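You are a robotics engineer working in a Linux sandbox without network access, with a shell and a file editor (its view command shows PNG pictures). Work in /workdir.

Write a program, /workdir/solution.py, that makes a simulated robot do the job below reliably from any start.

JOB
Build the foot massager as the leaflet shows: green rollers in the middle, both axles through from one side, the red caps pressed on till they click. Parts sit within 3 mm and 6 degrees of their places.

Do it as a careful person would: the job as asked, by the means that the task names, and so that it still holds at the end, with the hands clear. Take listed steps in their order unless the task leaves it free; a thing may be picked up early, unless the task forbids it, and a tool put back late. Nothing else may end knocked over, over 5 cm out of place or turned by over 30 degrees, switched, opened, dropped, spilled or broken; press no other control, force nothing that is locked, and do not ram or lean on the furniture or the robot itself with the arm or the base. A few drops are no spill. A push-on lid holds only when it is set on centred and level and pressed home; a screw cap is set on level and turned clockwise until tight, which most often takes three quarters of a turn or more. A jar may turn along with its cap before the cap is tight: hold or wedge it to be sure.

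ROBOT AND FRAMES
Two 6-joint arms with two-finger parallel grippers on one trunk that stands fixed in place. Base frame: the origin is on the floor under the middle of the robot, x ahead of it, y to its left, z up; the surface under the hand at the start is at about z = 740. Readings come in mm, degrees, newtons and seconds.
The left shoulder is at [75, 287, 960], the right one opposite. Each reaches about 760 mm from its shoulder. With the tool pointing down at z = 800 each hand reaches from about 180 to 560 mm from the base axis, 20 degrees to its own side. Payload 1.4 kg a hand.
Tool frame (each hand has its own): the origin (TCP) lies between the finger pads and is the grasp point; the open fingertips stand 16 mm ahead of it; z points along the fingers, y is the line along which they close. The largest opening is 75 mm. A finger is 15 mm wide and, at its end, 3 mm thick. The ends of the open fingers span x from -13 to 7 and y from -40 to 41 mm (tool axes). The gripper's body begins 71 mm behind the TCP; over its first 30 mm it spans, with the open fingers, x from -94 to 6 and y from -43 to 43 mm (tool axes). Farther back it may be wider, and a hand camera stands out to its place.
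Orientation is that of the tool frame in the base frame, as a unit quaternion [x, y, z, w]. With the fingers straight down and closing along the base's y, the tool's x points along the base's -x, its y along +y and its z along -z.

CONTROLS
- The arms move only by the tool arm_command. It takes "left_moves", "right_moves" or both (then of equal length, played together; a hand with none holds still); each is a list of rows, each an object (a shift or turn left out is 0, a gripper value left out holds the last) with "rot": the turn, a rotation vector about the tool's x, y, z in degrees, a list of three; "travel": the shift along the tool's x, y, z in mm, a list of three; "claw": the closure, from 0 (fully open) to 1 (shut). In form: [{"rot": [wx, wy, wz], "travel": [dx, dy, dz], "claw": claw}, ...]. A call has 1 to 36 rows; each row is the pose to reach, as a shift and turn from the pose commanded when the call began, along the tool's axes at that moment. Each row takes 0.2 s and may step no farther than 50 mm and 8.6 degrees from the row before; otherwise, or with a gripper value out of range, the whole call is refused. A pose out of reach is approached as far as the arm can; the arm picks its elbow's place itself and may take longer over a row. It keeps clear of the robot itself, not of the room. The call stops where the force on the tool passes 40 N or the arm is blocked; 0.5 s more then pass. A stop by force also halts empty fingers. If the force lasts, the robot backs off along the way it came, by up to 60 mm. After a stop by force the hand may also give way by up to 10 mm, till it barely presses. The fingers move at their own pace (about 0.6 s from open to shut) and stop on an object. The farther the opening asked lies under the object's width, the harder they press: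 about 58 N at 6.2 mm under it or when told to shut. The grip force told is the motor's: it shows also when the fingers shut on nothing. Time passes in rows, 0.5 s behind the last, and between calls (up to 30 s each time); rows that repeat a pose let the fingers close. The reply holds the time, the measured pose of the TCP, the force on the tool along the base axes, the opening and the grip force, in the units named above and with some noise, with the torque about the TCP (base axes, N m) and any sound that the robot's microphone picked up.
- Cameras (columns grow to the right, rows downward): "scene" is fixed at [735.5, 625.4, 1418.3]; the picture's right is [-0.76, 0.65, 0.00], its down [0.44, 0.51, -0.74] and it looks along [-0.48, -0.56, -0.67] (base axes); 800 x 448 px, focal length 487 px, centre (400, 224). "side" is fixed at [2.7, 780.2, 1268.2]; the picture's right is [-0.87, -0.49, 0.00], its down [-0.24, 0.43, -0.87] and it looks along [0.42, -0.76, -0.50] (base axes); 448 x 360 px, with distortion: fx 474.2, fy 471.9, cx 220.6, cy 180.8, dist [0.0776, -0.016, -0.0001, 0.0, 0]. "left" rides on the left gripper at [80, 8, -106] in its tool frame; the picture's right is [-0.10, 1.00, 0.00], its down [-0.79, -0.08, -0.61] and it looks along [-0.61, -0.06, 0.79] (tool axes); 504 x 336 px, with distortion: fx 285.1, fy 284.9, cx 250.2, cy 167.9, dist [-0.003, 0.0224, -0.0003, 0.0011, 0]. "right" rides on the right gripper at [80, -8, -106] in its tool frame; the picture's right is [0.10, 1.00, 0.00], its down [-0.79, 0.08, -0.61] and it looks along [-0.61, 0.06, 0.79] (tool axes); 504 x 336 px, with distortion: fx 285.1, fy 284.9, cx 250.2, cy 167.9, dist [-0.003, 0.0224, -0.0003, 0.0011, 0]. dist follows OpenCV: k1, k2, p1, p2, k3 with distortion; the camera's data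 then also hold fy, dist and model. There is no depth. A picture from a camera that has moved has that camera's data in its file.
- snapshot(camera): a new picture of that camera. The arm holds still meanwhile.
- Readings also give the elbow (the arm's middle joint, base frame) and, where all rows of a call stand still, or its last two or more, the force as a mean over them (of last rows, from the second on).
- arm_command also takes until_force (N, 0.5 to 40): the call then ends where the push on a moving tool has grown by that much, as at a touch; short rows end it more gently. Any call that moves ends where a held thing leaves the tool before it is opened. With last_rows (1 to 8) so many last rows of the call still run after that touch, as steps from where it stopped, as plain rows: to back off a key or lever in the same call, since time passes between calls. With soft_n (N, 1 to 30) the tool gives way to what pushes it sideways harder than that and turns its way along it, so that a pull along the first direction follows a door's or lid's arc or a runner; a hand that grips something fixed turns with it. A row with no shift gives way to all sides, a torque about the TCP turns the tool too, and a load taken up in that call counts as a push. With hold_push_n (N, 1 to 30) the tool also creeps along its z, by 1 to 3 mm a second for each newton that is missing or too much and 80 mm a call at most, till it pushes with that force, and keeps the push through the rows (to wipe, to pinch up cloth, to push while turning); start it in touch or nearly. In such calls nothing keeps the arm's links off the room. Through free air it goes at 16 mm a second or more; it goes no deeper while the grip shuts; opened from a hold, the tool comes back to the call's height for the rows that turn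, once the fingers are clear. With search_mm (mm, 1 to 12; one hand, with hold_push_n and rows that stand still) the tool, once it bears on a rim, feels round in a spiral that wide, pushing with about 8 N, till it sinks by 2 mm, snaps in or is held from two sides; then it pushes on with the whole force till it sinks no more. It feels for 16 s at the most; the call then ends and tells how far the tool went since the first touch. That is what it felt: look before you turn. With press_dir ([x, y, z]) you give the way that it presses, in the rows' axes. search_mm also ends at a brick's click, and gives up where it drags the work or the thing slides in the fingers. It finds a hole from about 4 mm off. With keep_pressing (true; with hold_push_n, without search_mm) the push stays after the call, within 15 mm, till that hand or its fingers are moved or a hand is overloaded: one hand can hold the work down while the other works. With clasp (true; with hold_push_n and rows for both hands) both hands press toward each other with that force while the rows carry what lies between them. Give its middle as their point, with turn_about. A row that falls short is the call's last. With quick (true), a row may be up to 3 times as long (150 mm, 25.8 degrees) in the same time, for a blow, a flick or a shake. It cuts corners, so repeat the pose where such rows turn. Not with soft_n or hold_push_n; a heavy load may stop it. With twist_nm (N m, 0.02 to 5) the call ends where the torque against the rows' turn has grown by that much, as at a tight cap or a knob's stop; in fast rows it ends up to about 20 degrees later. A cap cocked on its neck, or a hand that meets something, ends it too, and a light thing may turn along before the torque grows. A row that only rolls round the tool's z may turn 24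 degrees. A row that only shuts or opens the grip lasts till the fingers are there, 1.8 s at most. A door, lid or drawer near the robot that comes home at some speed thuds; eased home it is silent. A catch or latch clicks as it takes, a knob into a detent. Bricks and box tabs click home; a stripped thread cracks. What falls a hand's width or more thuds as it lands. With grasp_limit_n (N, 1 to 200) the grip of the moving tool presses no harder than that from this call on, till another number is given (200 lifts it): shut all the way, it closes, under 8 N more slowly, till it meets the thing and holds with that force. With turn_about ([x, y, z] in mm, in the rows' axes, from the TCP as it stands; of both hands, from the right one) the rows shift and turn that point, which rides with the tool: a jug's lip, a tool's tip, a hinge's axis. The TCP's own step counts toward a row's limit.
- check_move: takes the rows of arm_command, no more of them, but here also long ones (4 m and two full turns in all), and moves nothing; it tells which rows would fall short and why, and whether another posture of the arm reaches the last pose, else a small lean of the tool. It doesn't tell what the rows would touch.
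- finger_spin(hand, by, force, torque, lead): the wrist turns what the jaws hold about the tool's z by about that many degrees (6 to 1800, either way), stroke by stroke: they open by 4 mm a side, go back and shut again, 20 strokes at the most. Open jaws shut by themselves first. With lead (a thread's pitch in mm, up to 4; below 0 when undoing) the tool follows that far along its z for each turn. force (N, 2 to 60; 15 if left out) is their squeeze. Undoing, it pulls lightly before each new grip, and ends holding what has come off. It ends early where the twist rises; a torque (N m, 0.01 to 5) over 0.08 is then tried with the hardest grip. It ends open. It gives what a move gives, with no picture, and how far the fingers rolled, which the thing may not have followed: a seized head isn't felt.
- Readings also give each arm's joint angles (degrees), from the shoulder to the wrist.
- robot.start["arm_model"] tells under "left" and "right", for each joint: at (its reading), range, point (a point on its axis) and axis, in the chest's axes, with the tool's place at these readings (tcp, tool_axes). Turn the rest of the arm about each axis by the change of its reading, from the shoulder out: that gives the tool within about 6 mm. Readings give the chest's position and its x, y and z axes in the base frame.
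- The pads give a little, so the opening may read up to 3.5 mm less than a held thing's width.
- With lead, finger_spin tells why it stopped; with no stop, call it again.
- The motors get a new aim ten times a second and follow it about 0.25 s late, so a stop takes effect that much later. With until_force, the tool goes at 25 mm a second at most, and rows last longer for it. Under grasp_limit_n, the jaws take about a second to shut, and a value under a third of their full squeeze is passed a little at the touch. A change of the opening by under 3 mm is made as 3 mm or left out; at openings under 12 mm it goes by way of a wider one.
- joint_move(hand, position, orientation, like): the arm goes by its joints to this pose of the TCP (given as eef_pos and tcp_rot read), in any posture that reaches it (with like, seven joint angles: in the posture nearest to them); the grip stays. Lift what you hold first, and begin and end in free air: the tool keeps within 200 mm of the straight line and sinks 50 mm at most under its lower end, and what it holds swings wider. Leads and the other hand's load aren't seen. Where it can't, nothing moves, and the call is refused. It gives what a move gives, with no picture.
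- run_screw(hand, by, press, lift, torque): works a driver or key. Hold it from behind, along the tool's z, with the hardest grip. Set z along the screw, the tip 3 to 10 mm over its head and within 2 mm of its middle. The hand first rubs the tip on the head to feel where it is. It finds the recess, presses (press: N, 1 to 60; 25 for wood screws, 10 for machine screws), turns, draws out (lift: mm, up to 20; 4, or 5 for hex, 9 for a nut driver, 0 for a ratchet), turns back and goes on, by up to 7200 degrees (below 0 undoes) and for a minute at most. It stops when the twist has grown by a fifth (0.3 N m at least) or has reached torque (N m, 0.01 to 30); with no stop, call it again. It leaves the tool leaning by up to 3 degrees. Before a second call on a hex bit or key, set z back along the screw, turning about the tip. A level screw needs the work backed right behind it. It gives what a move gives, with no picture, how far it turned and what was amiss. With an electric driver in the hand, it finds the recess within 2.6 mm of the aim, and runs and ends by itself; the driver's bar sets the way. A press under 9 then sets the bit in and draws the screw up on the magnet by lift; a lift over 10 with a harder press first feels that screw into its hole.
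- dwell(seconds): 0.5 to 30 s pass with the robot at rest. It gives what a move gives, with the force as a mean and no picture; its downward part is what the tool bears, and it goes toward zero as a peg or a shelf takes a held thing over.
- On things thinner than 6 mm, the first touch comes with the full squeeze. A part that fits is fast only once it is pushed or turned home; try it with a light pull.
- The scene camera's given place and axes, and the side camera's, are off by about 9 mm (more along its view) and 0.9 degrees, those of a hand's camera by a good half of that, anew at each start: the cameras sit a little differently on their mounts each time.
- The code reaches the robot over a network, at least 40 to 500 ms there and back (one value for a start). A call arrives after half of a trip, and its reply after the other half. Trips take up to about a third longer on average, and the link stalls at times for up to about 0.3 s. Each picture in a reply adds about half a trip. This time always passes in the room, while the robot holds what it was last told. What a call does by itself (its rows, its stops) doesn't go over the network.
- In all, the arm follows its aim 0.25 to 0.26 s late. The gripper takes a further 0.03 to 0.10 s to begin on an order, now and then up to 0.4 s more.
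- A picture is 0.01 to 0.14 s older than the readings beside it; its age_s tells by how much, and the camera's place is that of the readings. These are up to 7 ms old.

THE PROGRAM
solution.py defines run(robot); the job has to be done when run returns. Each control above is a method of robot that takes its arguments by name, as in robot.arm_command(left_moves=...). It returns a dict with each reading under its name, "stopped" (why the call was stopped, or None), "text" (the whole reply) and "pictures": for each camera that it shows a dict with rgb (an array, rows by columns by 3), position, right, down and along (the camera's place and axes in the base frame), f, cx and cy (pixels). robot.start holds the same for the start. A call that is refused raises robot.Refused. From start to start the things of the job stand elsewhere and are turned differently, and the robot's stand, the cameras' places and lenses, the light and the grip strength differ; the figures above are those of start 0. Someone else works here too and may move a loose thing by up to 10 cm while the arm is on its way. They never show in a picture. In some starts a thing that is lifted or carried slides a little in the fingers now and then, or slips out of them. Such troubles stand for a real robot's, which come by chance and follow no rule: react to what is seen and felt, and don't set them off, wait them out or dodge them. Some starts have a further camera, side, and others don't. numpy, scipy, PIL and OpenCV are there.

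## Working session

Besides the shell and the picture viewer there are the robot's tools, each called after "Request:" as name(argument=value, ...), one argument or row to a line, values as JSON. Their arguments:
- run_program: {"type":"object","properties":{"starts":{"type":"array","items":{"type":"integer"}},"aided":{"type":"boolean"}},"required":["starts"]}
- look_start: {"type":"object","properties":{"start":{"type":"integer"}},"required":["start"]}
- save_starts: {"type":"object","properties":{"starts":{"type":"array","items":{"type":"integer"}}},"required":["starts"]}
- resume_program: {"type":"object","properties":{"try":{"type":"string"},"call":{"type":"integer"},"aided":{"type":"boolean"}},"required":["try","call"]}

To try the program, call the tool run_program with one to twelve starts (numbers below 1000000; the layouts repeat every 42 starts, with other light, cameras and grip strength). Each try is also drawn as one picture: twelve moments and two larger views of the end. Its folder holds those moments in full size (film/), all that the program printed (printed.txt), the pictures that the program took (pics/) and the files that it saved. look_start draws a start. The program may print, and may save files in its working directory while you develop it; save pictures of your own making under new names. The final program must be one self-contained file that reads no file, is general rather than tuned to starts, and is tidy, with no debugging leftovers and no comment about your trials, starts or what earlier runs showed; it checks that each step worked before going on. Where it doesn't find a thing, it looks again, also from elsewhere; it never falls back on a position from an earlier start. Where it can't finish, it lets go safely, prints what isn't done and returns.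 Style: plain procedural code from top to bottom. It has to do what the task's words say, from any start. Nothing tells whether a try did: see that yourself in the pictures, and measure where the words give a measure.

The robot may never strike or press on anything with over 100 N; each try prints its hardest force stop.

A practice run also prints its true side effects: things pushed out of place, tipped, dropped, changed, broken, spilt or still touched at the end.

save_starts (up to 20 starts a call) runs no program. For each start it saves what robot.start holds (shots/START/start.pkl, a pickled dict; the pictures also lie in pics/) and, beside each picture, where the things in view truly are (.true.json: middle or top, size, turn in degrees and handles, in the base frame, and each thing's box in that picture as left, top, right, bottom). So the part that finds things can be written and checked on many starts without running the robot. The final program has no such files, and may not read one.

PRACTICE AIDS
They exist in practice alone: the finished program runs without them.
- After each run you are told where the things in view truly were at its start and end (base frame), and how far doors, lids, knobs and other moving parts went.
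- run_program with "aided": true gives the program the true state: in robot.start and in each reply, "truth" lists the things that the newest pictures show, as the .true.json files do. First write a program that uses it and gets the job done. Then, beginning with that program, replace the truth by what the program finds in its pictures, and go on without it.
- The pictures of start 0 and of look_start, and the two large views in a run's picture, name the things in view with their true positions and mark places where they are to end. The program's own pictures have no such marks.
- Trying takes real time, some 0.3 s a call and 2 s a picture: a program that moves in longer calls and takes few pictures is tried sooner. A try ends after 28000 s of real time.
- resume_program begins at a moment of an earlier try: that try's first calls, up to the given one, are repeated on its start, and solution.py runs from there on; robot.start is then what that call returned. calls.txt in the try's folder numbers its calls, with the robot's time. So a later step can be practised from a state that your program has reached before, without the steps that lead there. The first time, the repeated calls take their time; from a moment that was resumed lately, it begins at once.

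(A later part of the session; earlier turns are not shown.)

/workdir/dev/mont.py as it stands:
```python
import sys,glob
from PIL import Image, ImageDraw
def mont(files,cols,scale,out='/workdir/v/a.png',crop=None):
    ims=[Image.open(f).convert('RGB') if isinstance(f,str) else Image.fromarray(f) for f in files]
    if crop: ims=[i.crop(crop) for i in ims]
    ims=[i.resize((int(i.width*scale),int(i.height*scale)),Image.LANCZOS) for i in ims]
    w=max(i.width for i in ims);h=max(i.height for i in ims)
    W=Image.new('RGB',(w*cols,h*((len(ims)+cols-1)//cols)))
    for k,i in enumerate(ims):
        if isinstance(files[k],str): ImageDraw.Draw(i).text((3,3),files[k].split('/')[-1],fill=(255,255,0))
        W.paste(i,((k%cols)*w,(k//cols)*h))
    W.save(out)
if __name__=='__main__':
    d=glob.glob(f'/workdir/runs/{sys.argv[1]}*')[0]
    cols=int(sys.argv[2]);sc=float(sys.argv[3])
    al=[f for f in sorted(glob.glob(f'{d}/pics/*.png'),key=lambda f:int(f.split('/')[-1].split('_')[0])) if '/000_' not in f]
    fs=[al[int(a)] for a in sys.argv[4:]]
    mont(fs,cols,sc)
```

View /workdir/v/a.png

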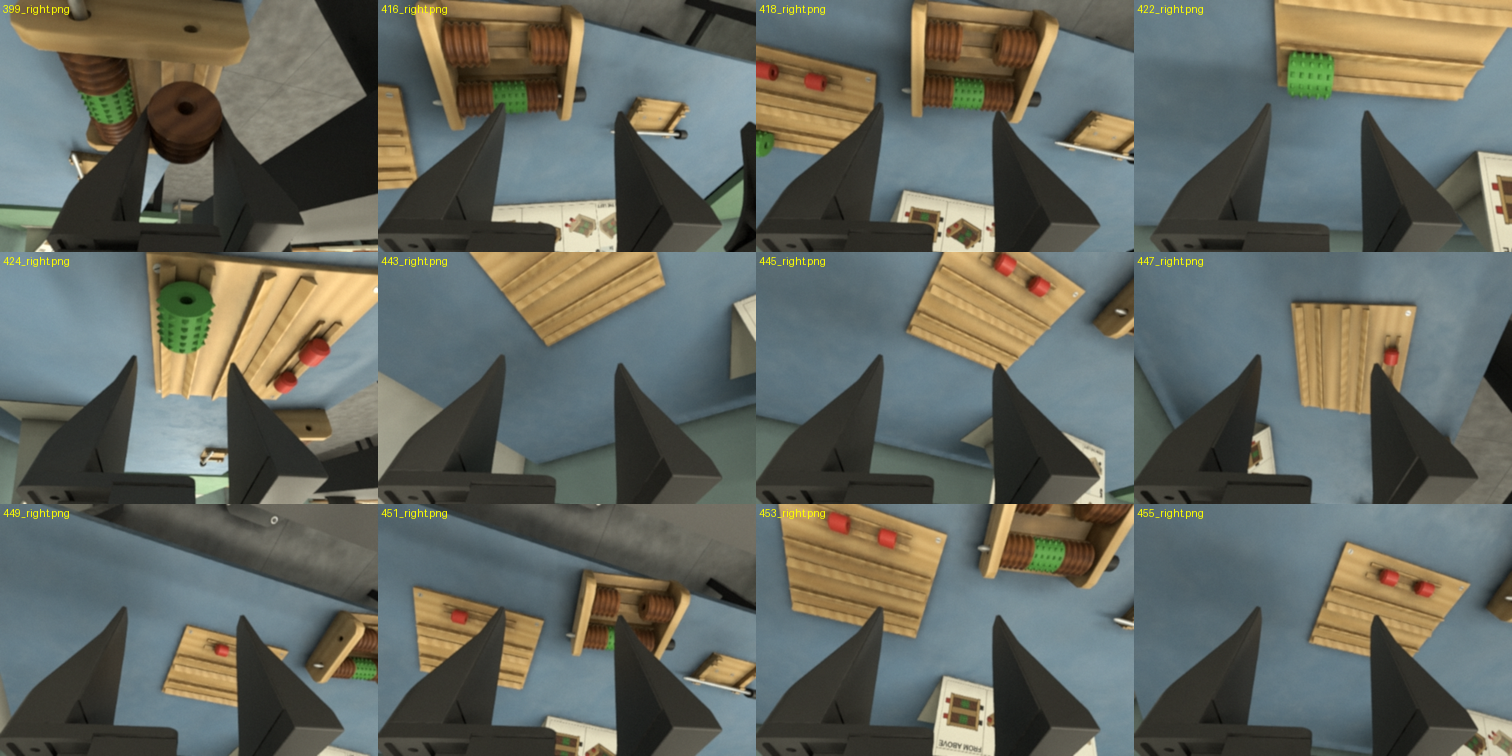

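```bash
cd /workdir && cat > solution.py <<'E'
def run(robot):
    print([l for l in robot.start["text"].split("\n") if not l.startswith(("left", "chest"))], robot.start.get("stopped"))
    robot.snapshot(camera="right")
    robot.snapshot(camera="scene")
    open("probe.txt", "w").write("probe")
E
```

```text
(no output)
```

Request:
resume_program(
  try="070_start206",
  call=391,
)

```text
start 206: the program ran to its end; ended at 610 s after 2 calls; force stops 0; side effects: fr roller01 is still touched; picture: runs/071_start206/film.png
truly, at the start (base frame, mm): massager frame middle [537.0, 250.0, 767.0], turned -5.0 degrees; ribbed roller middle [526.0, -70.0, 772.0], turned 65.0 degrees; studded roller middle [526.0, -210.0, 772.0], turned -96.0 degrees; ribbed roller middle [451.0, -140.0, 772.0], turned -145.0 degrees; ribbed roller middle [451.0, -210.0, 772.0], turned -158.0 degrees; studded roller middle [451.0, -70.0, 772.0], turned -12.0 degrees; ribbed roller middle [526.0, -140.0, 772.0], turned -96.0 degrees; steel axle middle [354.0, 371.0, 760.0], turned 0.0 degrees; steel axle middle [408.0, 371.0, 760.0], turned 0.0 degrees; axle cap middle [391.0, -111.0, 761.0], turned 90.0 degrees; axle cap middle [391.0, -171.0, 761.0], turned 90.0 degrees; leaflet middle [755.0, 250.0, 873.0], turned -94.0 degrees
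truly, at the end (base frame, mm): massager frame middle [314.0, 87.0, 767.0], turned -80.0 degrees; ribbed roller middle [354.0, 51.0, 774.0], turned 10.0 degrees; studded roller middle [526.0, -211.0, 779.0], turned -32.0 degrees; ribbed roller middle [340.0, 128.0, 774.0], turned 10.0 degrees; ribbed roller middle [289.0, 40.0, 773.0], turned 10.0 degrees; studded roller middle [347.0, 90.0, 774.0], turned 10.0 degrees; ribbed roller middle [274.0, 122.0, 773.0], turned 10.0 degrees; steel axle middle [346.0, 97.0, 775.0], turned 10.0 degrees; steel axle middle [408.0, 371.0, 760.0], turned 0.0 degrees; axle cap middle [391.0, -111.0, 761.0], turned 90.0 degrees; axle cap middle [391.0, -171.0, 761.0], turned 90.0 degrees
['t: 609.2', 'right_eef_pos: [528.8, -211.4, 784.8]', 'right_tcp_rot: [0.719, -0.671, -0.121, -0.132]', 'right_force: [-0.2, 0.3, -2.0]', 'right_wrist_torque: [0.03, -0.03, -0.01]', 'right_finger_gap: 43.0', 'right_finger_force: 59.1', 'right_joint angles: [8.7, 52.8, 0.0, 71.8, 51.9, 69.7, -84.6]', 'right_elbow: [288.0, -264.9, 1120.1]', "right joints allow a turn about the tool's z of: [210.0, -30.0]"] None
```

Request:
resume_program(
  try="070_start206",
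  call=392,
)

```text
start 206: the program ran to its end; ended at 612 s after 2 calls; force stops 0; side effects: fr roller01 on the floor; picture: runs/072_start206/film.png
truly, at the start (base frame, mm): massager frame middle [537.0, 250.0, 767.0], turned -5.0 degrees; ribbed roller middle [526.0, -70.0, 772.0], turned 65.0 degrees; studded roller middle [526.0, -210.0, 772.0], turned -96.0 degrees; ribbed roller middle [451.0, -140.0, 772.0], turned -145.0 degrees; ribbed roller middle [451.0, -210.0, 772.0], turned -158.0 degrees; studded roller middle [451.0, -70.0, 772.0], turned -12.0 degrees; ribbed roller middle [526.0, -140.0, 772.0], turned -96.0 degrees; steel axle middle [354.0, 371.0, 760.0], turned 0.0 degrees; steel axle middle [408.0, 371.0, 760.0], turned 0.0 degrees; axle cap middle [391.0, -111.0, 761.0], turned 90.0 degrees; axle cap middle [391.0, -171.0, 761.0], turned 90.0 degrees; leaflet middle [755.0, 250.0, 873.0], turned -94.0 degrees
truly, at the end (base frame, mm): massager frame middle [314.0, 87.0, 767.0], turned -80.0 degrees; ribbed roller middle [354.0, 51.0, 774.0], turned 10.0 degrees; ribbed roller middle [340.0, 128.0, 774.0], turned 10.0 degrees; ribbed roller middle [289.0, 40.0, 773.0], turned 10.0 degrees; studded roller middle [347.0, 90.0, 774.0], turned 10.0 degrees; ribbed roller middle [274.0, 122.0, 773.0], turned 10.0 degrees; steel axle middle [346.0, 97.0, 775.0], turned 10.0 degrees; steel axle middle [408.0, 371.0, 760.0], turned 0.0 degrees; axle cap middle [391.0, -111.0, 761.0], turned 90.0 degrees; axle cap middle [391.0, -171.0, 761.0], turned 90.0 degrees
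['t: 611.9', 'right_eef_pos: [527.6, -212.4, 841.3]', 'right_tcp_rot: [0.72, -0.671, -0.123, -0.129]', 'right_force: [-0.1, 0.3, -0.3]', 'right_wrist_torque: [0.01, -0.02, -0.01]', 'right_finger_gap: 0.0', 'right_finger_force: 45.5', 'right_joint angles: [8.6, 48.9, 0.0, 65.7, 62.5, 69.6, -84.8]', 'right_elbow: [276.0, -266.9, 1134.1]', "right joints allow a turn about the tool's z of: [210.0, -30.0]", 'stopped in row 7 (right hand): the held thing left the tool; the commanded pose is now the measured one'] stopped in row 7 (right hand): the held thing left the tool; the commanded pose is now the measured one
```

```bash
cd /workdir && cp final_v4.py solution.py; ls runs | tail -3; for d in $(ls -d runs/* | tail -2); do ls $d/pics; done
```

```text
070_start215
071_start206
072_start206
438_right.json
438_right.png
439_scene.json
439_scene.png
440_right.json
440_right.png
441_scene.json
441_scene.png
```

```bash
cd /workdir && ls runs/071_start206/pics runs/072_start206/film; python3 - <<'E'
import sys,glob
sys.path.insert(0,'dev')
from mont import mont
mont(sorted(glob.glob('runs/071_start206/pics/*.png'))[-2:]+sorted(glob.glob('runs/072_start206/pics/*.png'))[-2:],2,0.9)
E
```

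```text
runs/071_start206/pics:
438_right.json
438_right.png
439_scene.json
439_scene.png

runs/072_start206/film:
00_608s.png
01_608s.png
02_608s.png
03_612s.png
04_612s.png
05_612s.png
06_612s.png
07_612s.png
08_612s.png
09_612s.png
10_612s.png
11_612s.png
```

View /workdir/v/a.png

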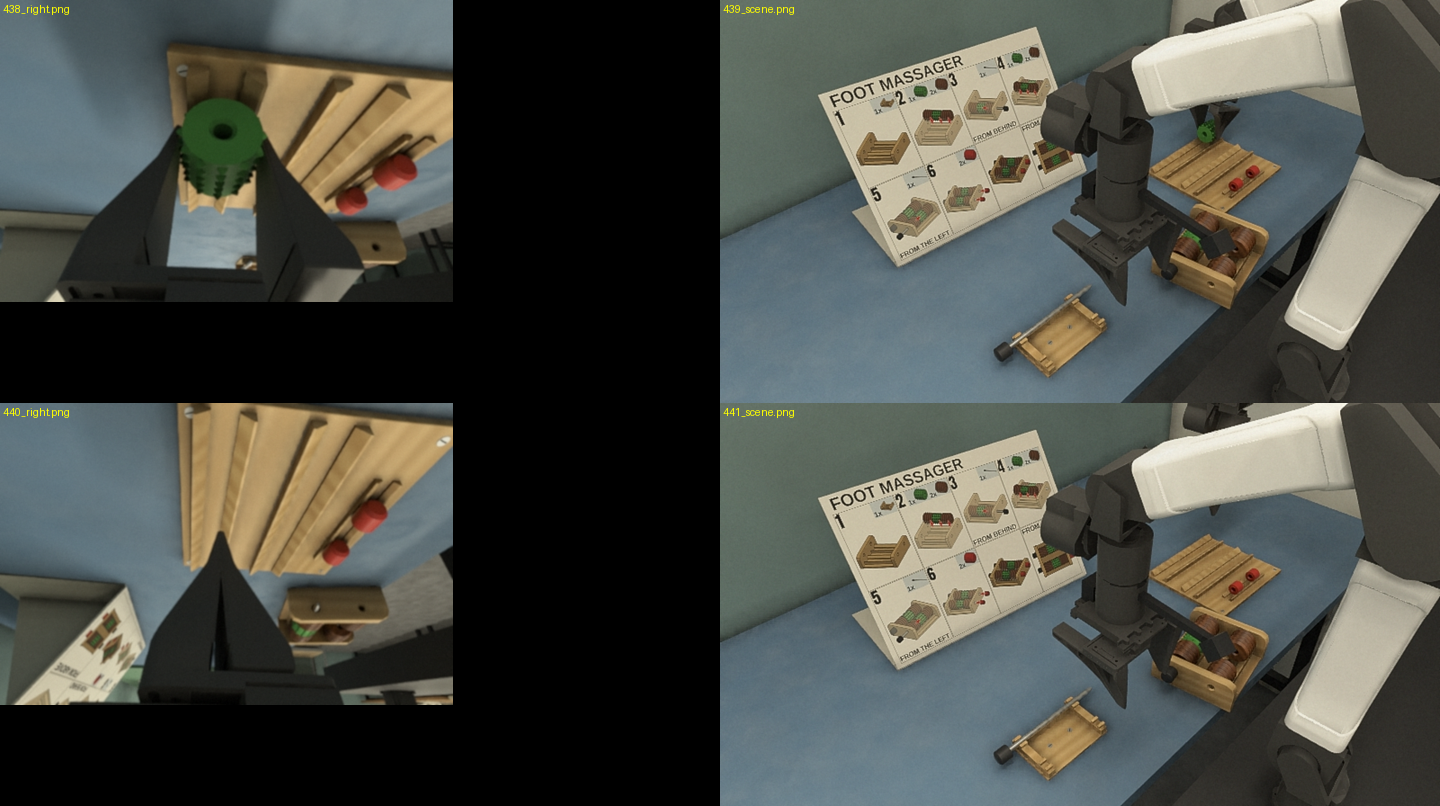

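```bash
cd /workdir && cat > dev/probe_lift.py <<'E'
import numpy as np
from scipy.spatial.transform import Rotation
LIMIT = 200
def run(robot):
    r = robot.start
    up = Rotation.from_quat(r["right_tcp_rot"]).as_matrix().T @ [0, 0, 1.0]
    def tell(n, r): print(n, r["t"], r["right_eef_pos"], r["right_finger_gap"], r["right_finger_force"], r["stopped"], [l for l in r["text"].split("\n") if "heard" in l])
    tell("start", r)
    tell("shut", robot.arm_command(right_moves=[dict(claw=1.0)], grasp_limit_n=LIMIT))
    for k in range(2):
        tell("creep", robot.arm_command(right_moves=[dict(travel=(up * 6).tolist())] * 2))
    s = np.arange(1, 8) / 7; s = s * s * (3 - 2 * s)
    r = robot.arm_command(right_moves=[dict(travel=(up * 58 * x).tolist()) for x in list(s) + [1]]); tell("lift", r)
    robot.snapshot(camera="scene")
    tell("dwell", robot.dwell(seconds=2))
    robot.snapshot(camera="scene")
E
cp dev/probe_lift.py solution.py
```

```text
(no output)
```

Request:
resume_program(
  try="070_start206",
  call=388,
)

```text
start 206: the program ran to its end; ended at 614 s after 7 calls; force stops 0; side effects: fr roller01 is still touched; picture: runs/073_start206/film.png
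truly, at the start (base frame, mm): massager frame middle [537.0, 250.0, 767.0], turned -5.0 degrees; ribbed roller middle [526.0, -70.0, 772.0], turned 65.0 degrees; studded roller middle [526.0, -210.0, 772.0], turned -96.0 degrees; ribbed roller middle [451.0, -140.0, 772.0], turned -145.0 degrees; ribbed roller middle [451.0, -210.0, 772.0], turned -158.0 degrees; studded roller middle [451.0, -70.0, 772.0], turned -12.0 degrees; ribbed roller middle [526.0, -140.0, 772.0], turned -96.0 degrees; steel axle middle [354.0, 371.0, 760.0], turned 0.0 degrees; steel axle middle [408.0, 371.0, 760.0], turned 0.0 degrees; axle cap middle [391.0, -111.0, 761.0], turned 90.0 degrees; axle cap middle [391.0, -171.0, 761.0], turned 90.0 degrees; leaflet middle [755.0, 250.0, 873.0], turned -94.0 degrees
truly, at the end (base frame, mm): massager frame middle [314.0, 87.0, 767.0], turned -80.0 degrees; ribbed roller middle [354.0, 51.0, 774.0], turned 10.0 degrees; studded roller middle [522.0, -212.0, 822.0], turned -112.0 degrees; ribbed roller middle [340.0, 128.0, 774.0], turned 10.0 degrees; ribbed roller middle [289.0, 40.0, 773.0], turned 10.0 degrees; studded roller middle [347.0, 90.0, 774.0], turned 10.0 degrees; ribbed roller middle [274.0, 122.0, 773.0], turned 10.0 degrees; steel axle middle [346.0, 97.0, 775.0], turned 10.0 degrees; steel axle middle [408.0, 371.0, 760.0], turned 0.0 degrees; axle cap middle [391.0, -111.0, 761.0], turned 90.0 degrees; axle cap middle [391.0, -171.0, 761.0], turned 90.0 degrees
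start 605.4 [529.5, -210.8, 777.0] 61.9 0.0 None []
shut 607.0 [528.6, -211.0, 776.4] 43.0 59.0 None []
creep 608.0 [527.9, -211.0, 777.7] 43.0 58.8 None []
creep 609.2 [527.5, -211.2, 777.8] 43.0 59.0 None []
lift 611.4 [524.1, -212.3, 827.2] 43.0 58.5 None []
dwell 614.2 [524.4, -212.1, 827.4] 43.0 58.8 None []
```

```bash
cd /workdir && sed 's/^LIMIT = 200/LIMIT = 20/' dev/probe_lift.py > solution.py
```

```text
(no output)
```

Request:
resume_program(
  try="070_start206",
  call=388,
)

```text
start 206: the program ran to its end; ended at 615 s after 7 calls; force stops 0; side effects: fr roller01 is still touched; picture: runs/074_start206/film.png
truly, at the start (base frame, mm): massager frame middle [537.0, 250.0, 767.0], turned -5.0 degrees; ribbed roller middle [526.0, -70.0, 772.0], turned 65.0 degrees; studded roller middle [526.0, -210.0, 772.0], turned -96.0 degrees; ribbed roller middle [451.0, -140.0, 772.0], turned -145.0 degrees; ribbed roller middle [451.0, -210.0, 772.0], turned -158.0 degrees; studded roller middle [451.0, -70.0, 772.0], turned -12.0 degrees; ribbed roller middle [526.0, -140.0, 772.0], turned -96.0 degrees; steel axle middle [354.0, 371.0, 760.0], turned 0.0 degrees; steel axle middle [408.0, 371.0, 760.0], turned 0.0 degrees; axle cap middle [391.0, -111.0, 761.0], turned 90.0 degrees; axle cap middle [391.0, -171.0, 761.0], turned 90.0 degrees; leaflet middle [755.0, 250.0, 873.0], turned -94.0 degrees
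truly, at the end (base frame, mm): massager frame middle [314.0, 87.0, 767.0], turned -80.0 degrees; ribbed roller middle [354.0, 51.0, 774.0], turned 10.0 degrees; studded roller middle [522.0, -211.0, 824.0], turned -101.0 degrees; ribbed roller middle [340.0, 128.0, 774.0], turned 10.0 degrees; ribbed roller middle [289.0, 40.0, 773.0], turned 10.0 degrees; studded roller middle [347.0, 90.0, 774.0], turned 10.0 degrees; ribbed roller middle [274.0, 122.0, 773.0], turned 10.0 degrees; steel axle middle [346.0, 97.0, 775.0], turned 10.0 degrees; steel axle middle [408.0, 371.0, 760.0], turned 0.0 degrees; axle cap middle [391.0, -111.0, 761.0], turned 90.0 degrees; axle cap middle [391.0, -171.0, 761.0], turned 90.0 degrees
start 605.4 [529.5, -210.8, 777.0] 61.9 0.0 None []
shut 607.4 [528.9, -210.9, 776.4] 43.5 17.2 None []
creep 608.5 [528.7, -211.1, 776.5] 43.5 17.1 None []
creep 609.7 [527.7, -211.0, 777.8] 43.5 17.1 None []
lift 612.0 [524.1, -211.6, 827.5] 43.5 16.9 None []
dwell 614.8 [524.9, -211.7, 828.7] 43.5 17.3 None []
```

```bash
cd /workdir && cp final_v4.py solution.py; grep -l "slipped out" runs/*/printed.txt | while read f; do echo "$f: $(grep -c 'slipped out' $f) $(grep 'slipped out' $f | sort -u | tr '\n' ' ' | cut -c1-100) | $(tail -1 $f | cut -c1-50)"; done
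```

```text
runs/029_start2/printed.txt: 1 Mishap: the brown part has slipped out  | BUILT
runs/038_start15/printed.txt: 1 Mishap: the green part has slipped out  | NOT DONE row-1
runs/039_start9/printed.txt: 1 Mishap: the brown part has slipped out  | BUILT
runs/040_start10/printed.txt: 1 Mishap: the brown part has slipped out  | BUILT
runs/041_start22/printed.txt: 1 Mishap: the green part has slipped out  | BUILT
runs/043_start92/printed.txt: 1 Mishap: the green part has slipped out  | The massager is built.
runs/047_start94/printed.txt: 1 Mishap: the green part has slipped out  | BUILT
runs/049_start170/printed.txt: 1 Mishap: the brown part has slipped out  | The massager is built.
runs/050_start190/printed.txt: 1 Mishap: the brown part has slipped out  | The massager is built.
runs/064_start192/printed.txt: 1 Mishap: the brown part has slipped out  | The massager is built.
runs/070_start206/printed.txt: 1 Mishap: the green part has slipped out  | Not done: the second row and its axle, squaring th
```

```bash
cd /workdir && cmp solution.py final_v4.py && cmp solution.py runs/070_start215/solution.py && echo "solution.py is the tested file" && python3 - <<'E'
import sys,glob,os
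sys.path.insert(0,'dev')
from mont import mont
fs=[]
for s in (205,209):
    ps=sorted(glob.glob(f'runs/070_start{s}/pics/*_right.png'),key=lambda s:int(os.path.basename(s).split('_')[0]))
    fs+=ps[-2:]
mont(fs,2,1.6)
E
```

```text
solution.py is the tested file
```

View /workdir/v/a.png

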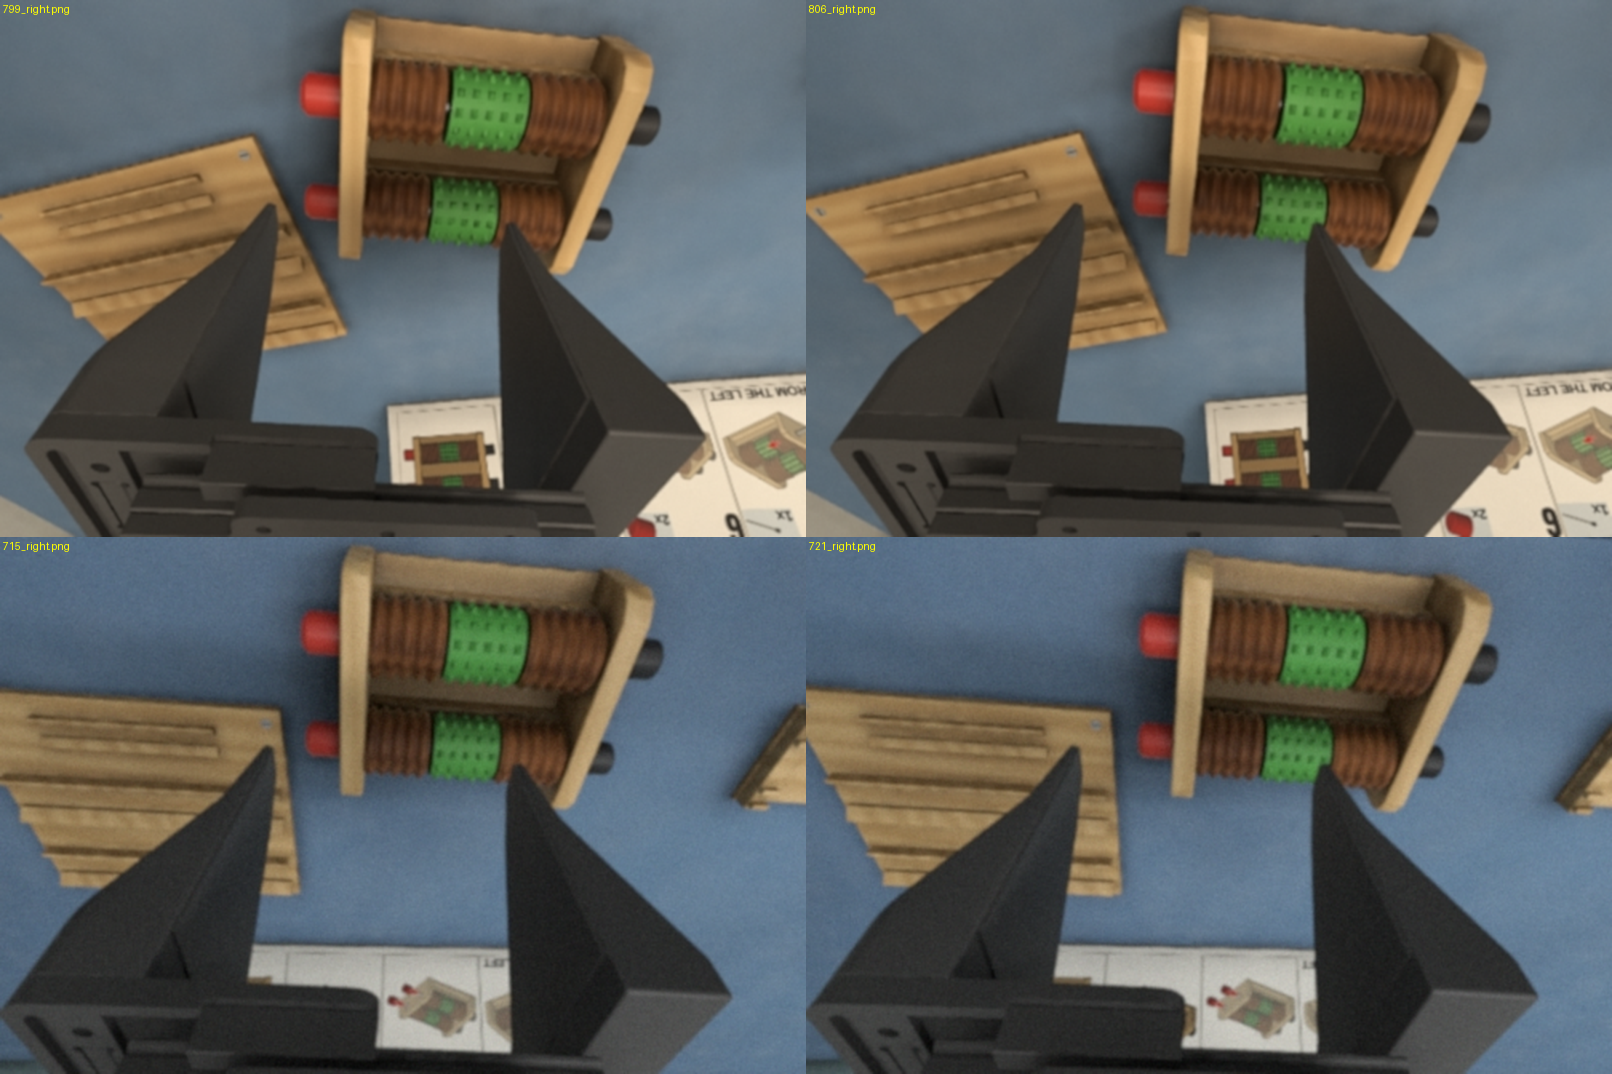

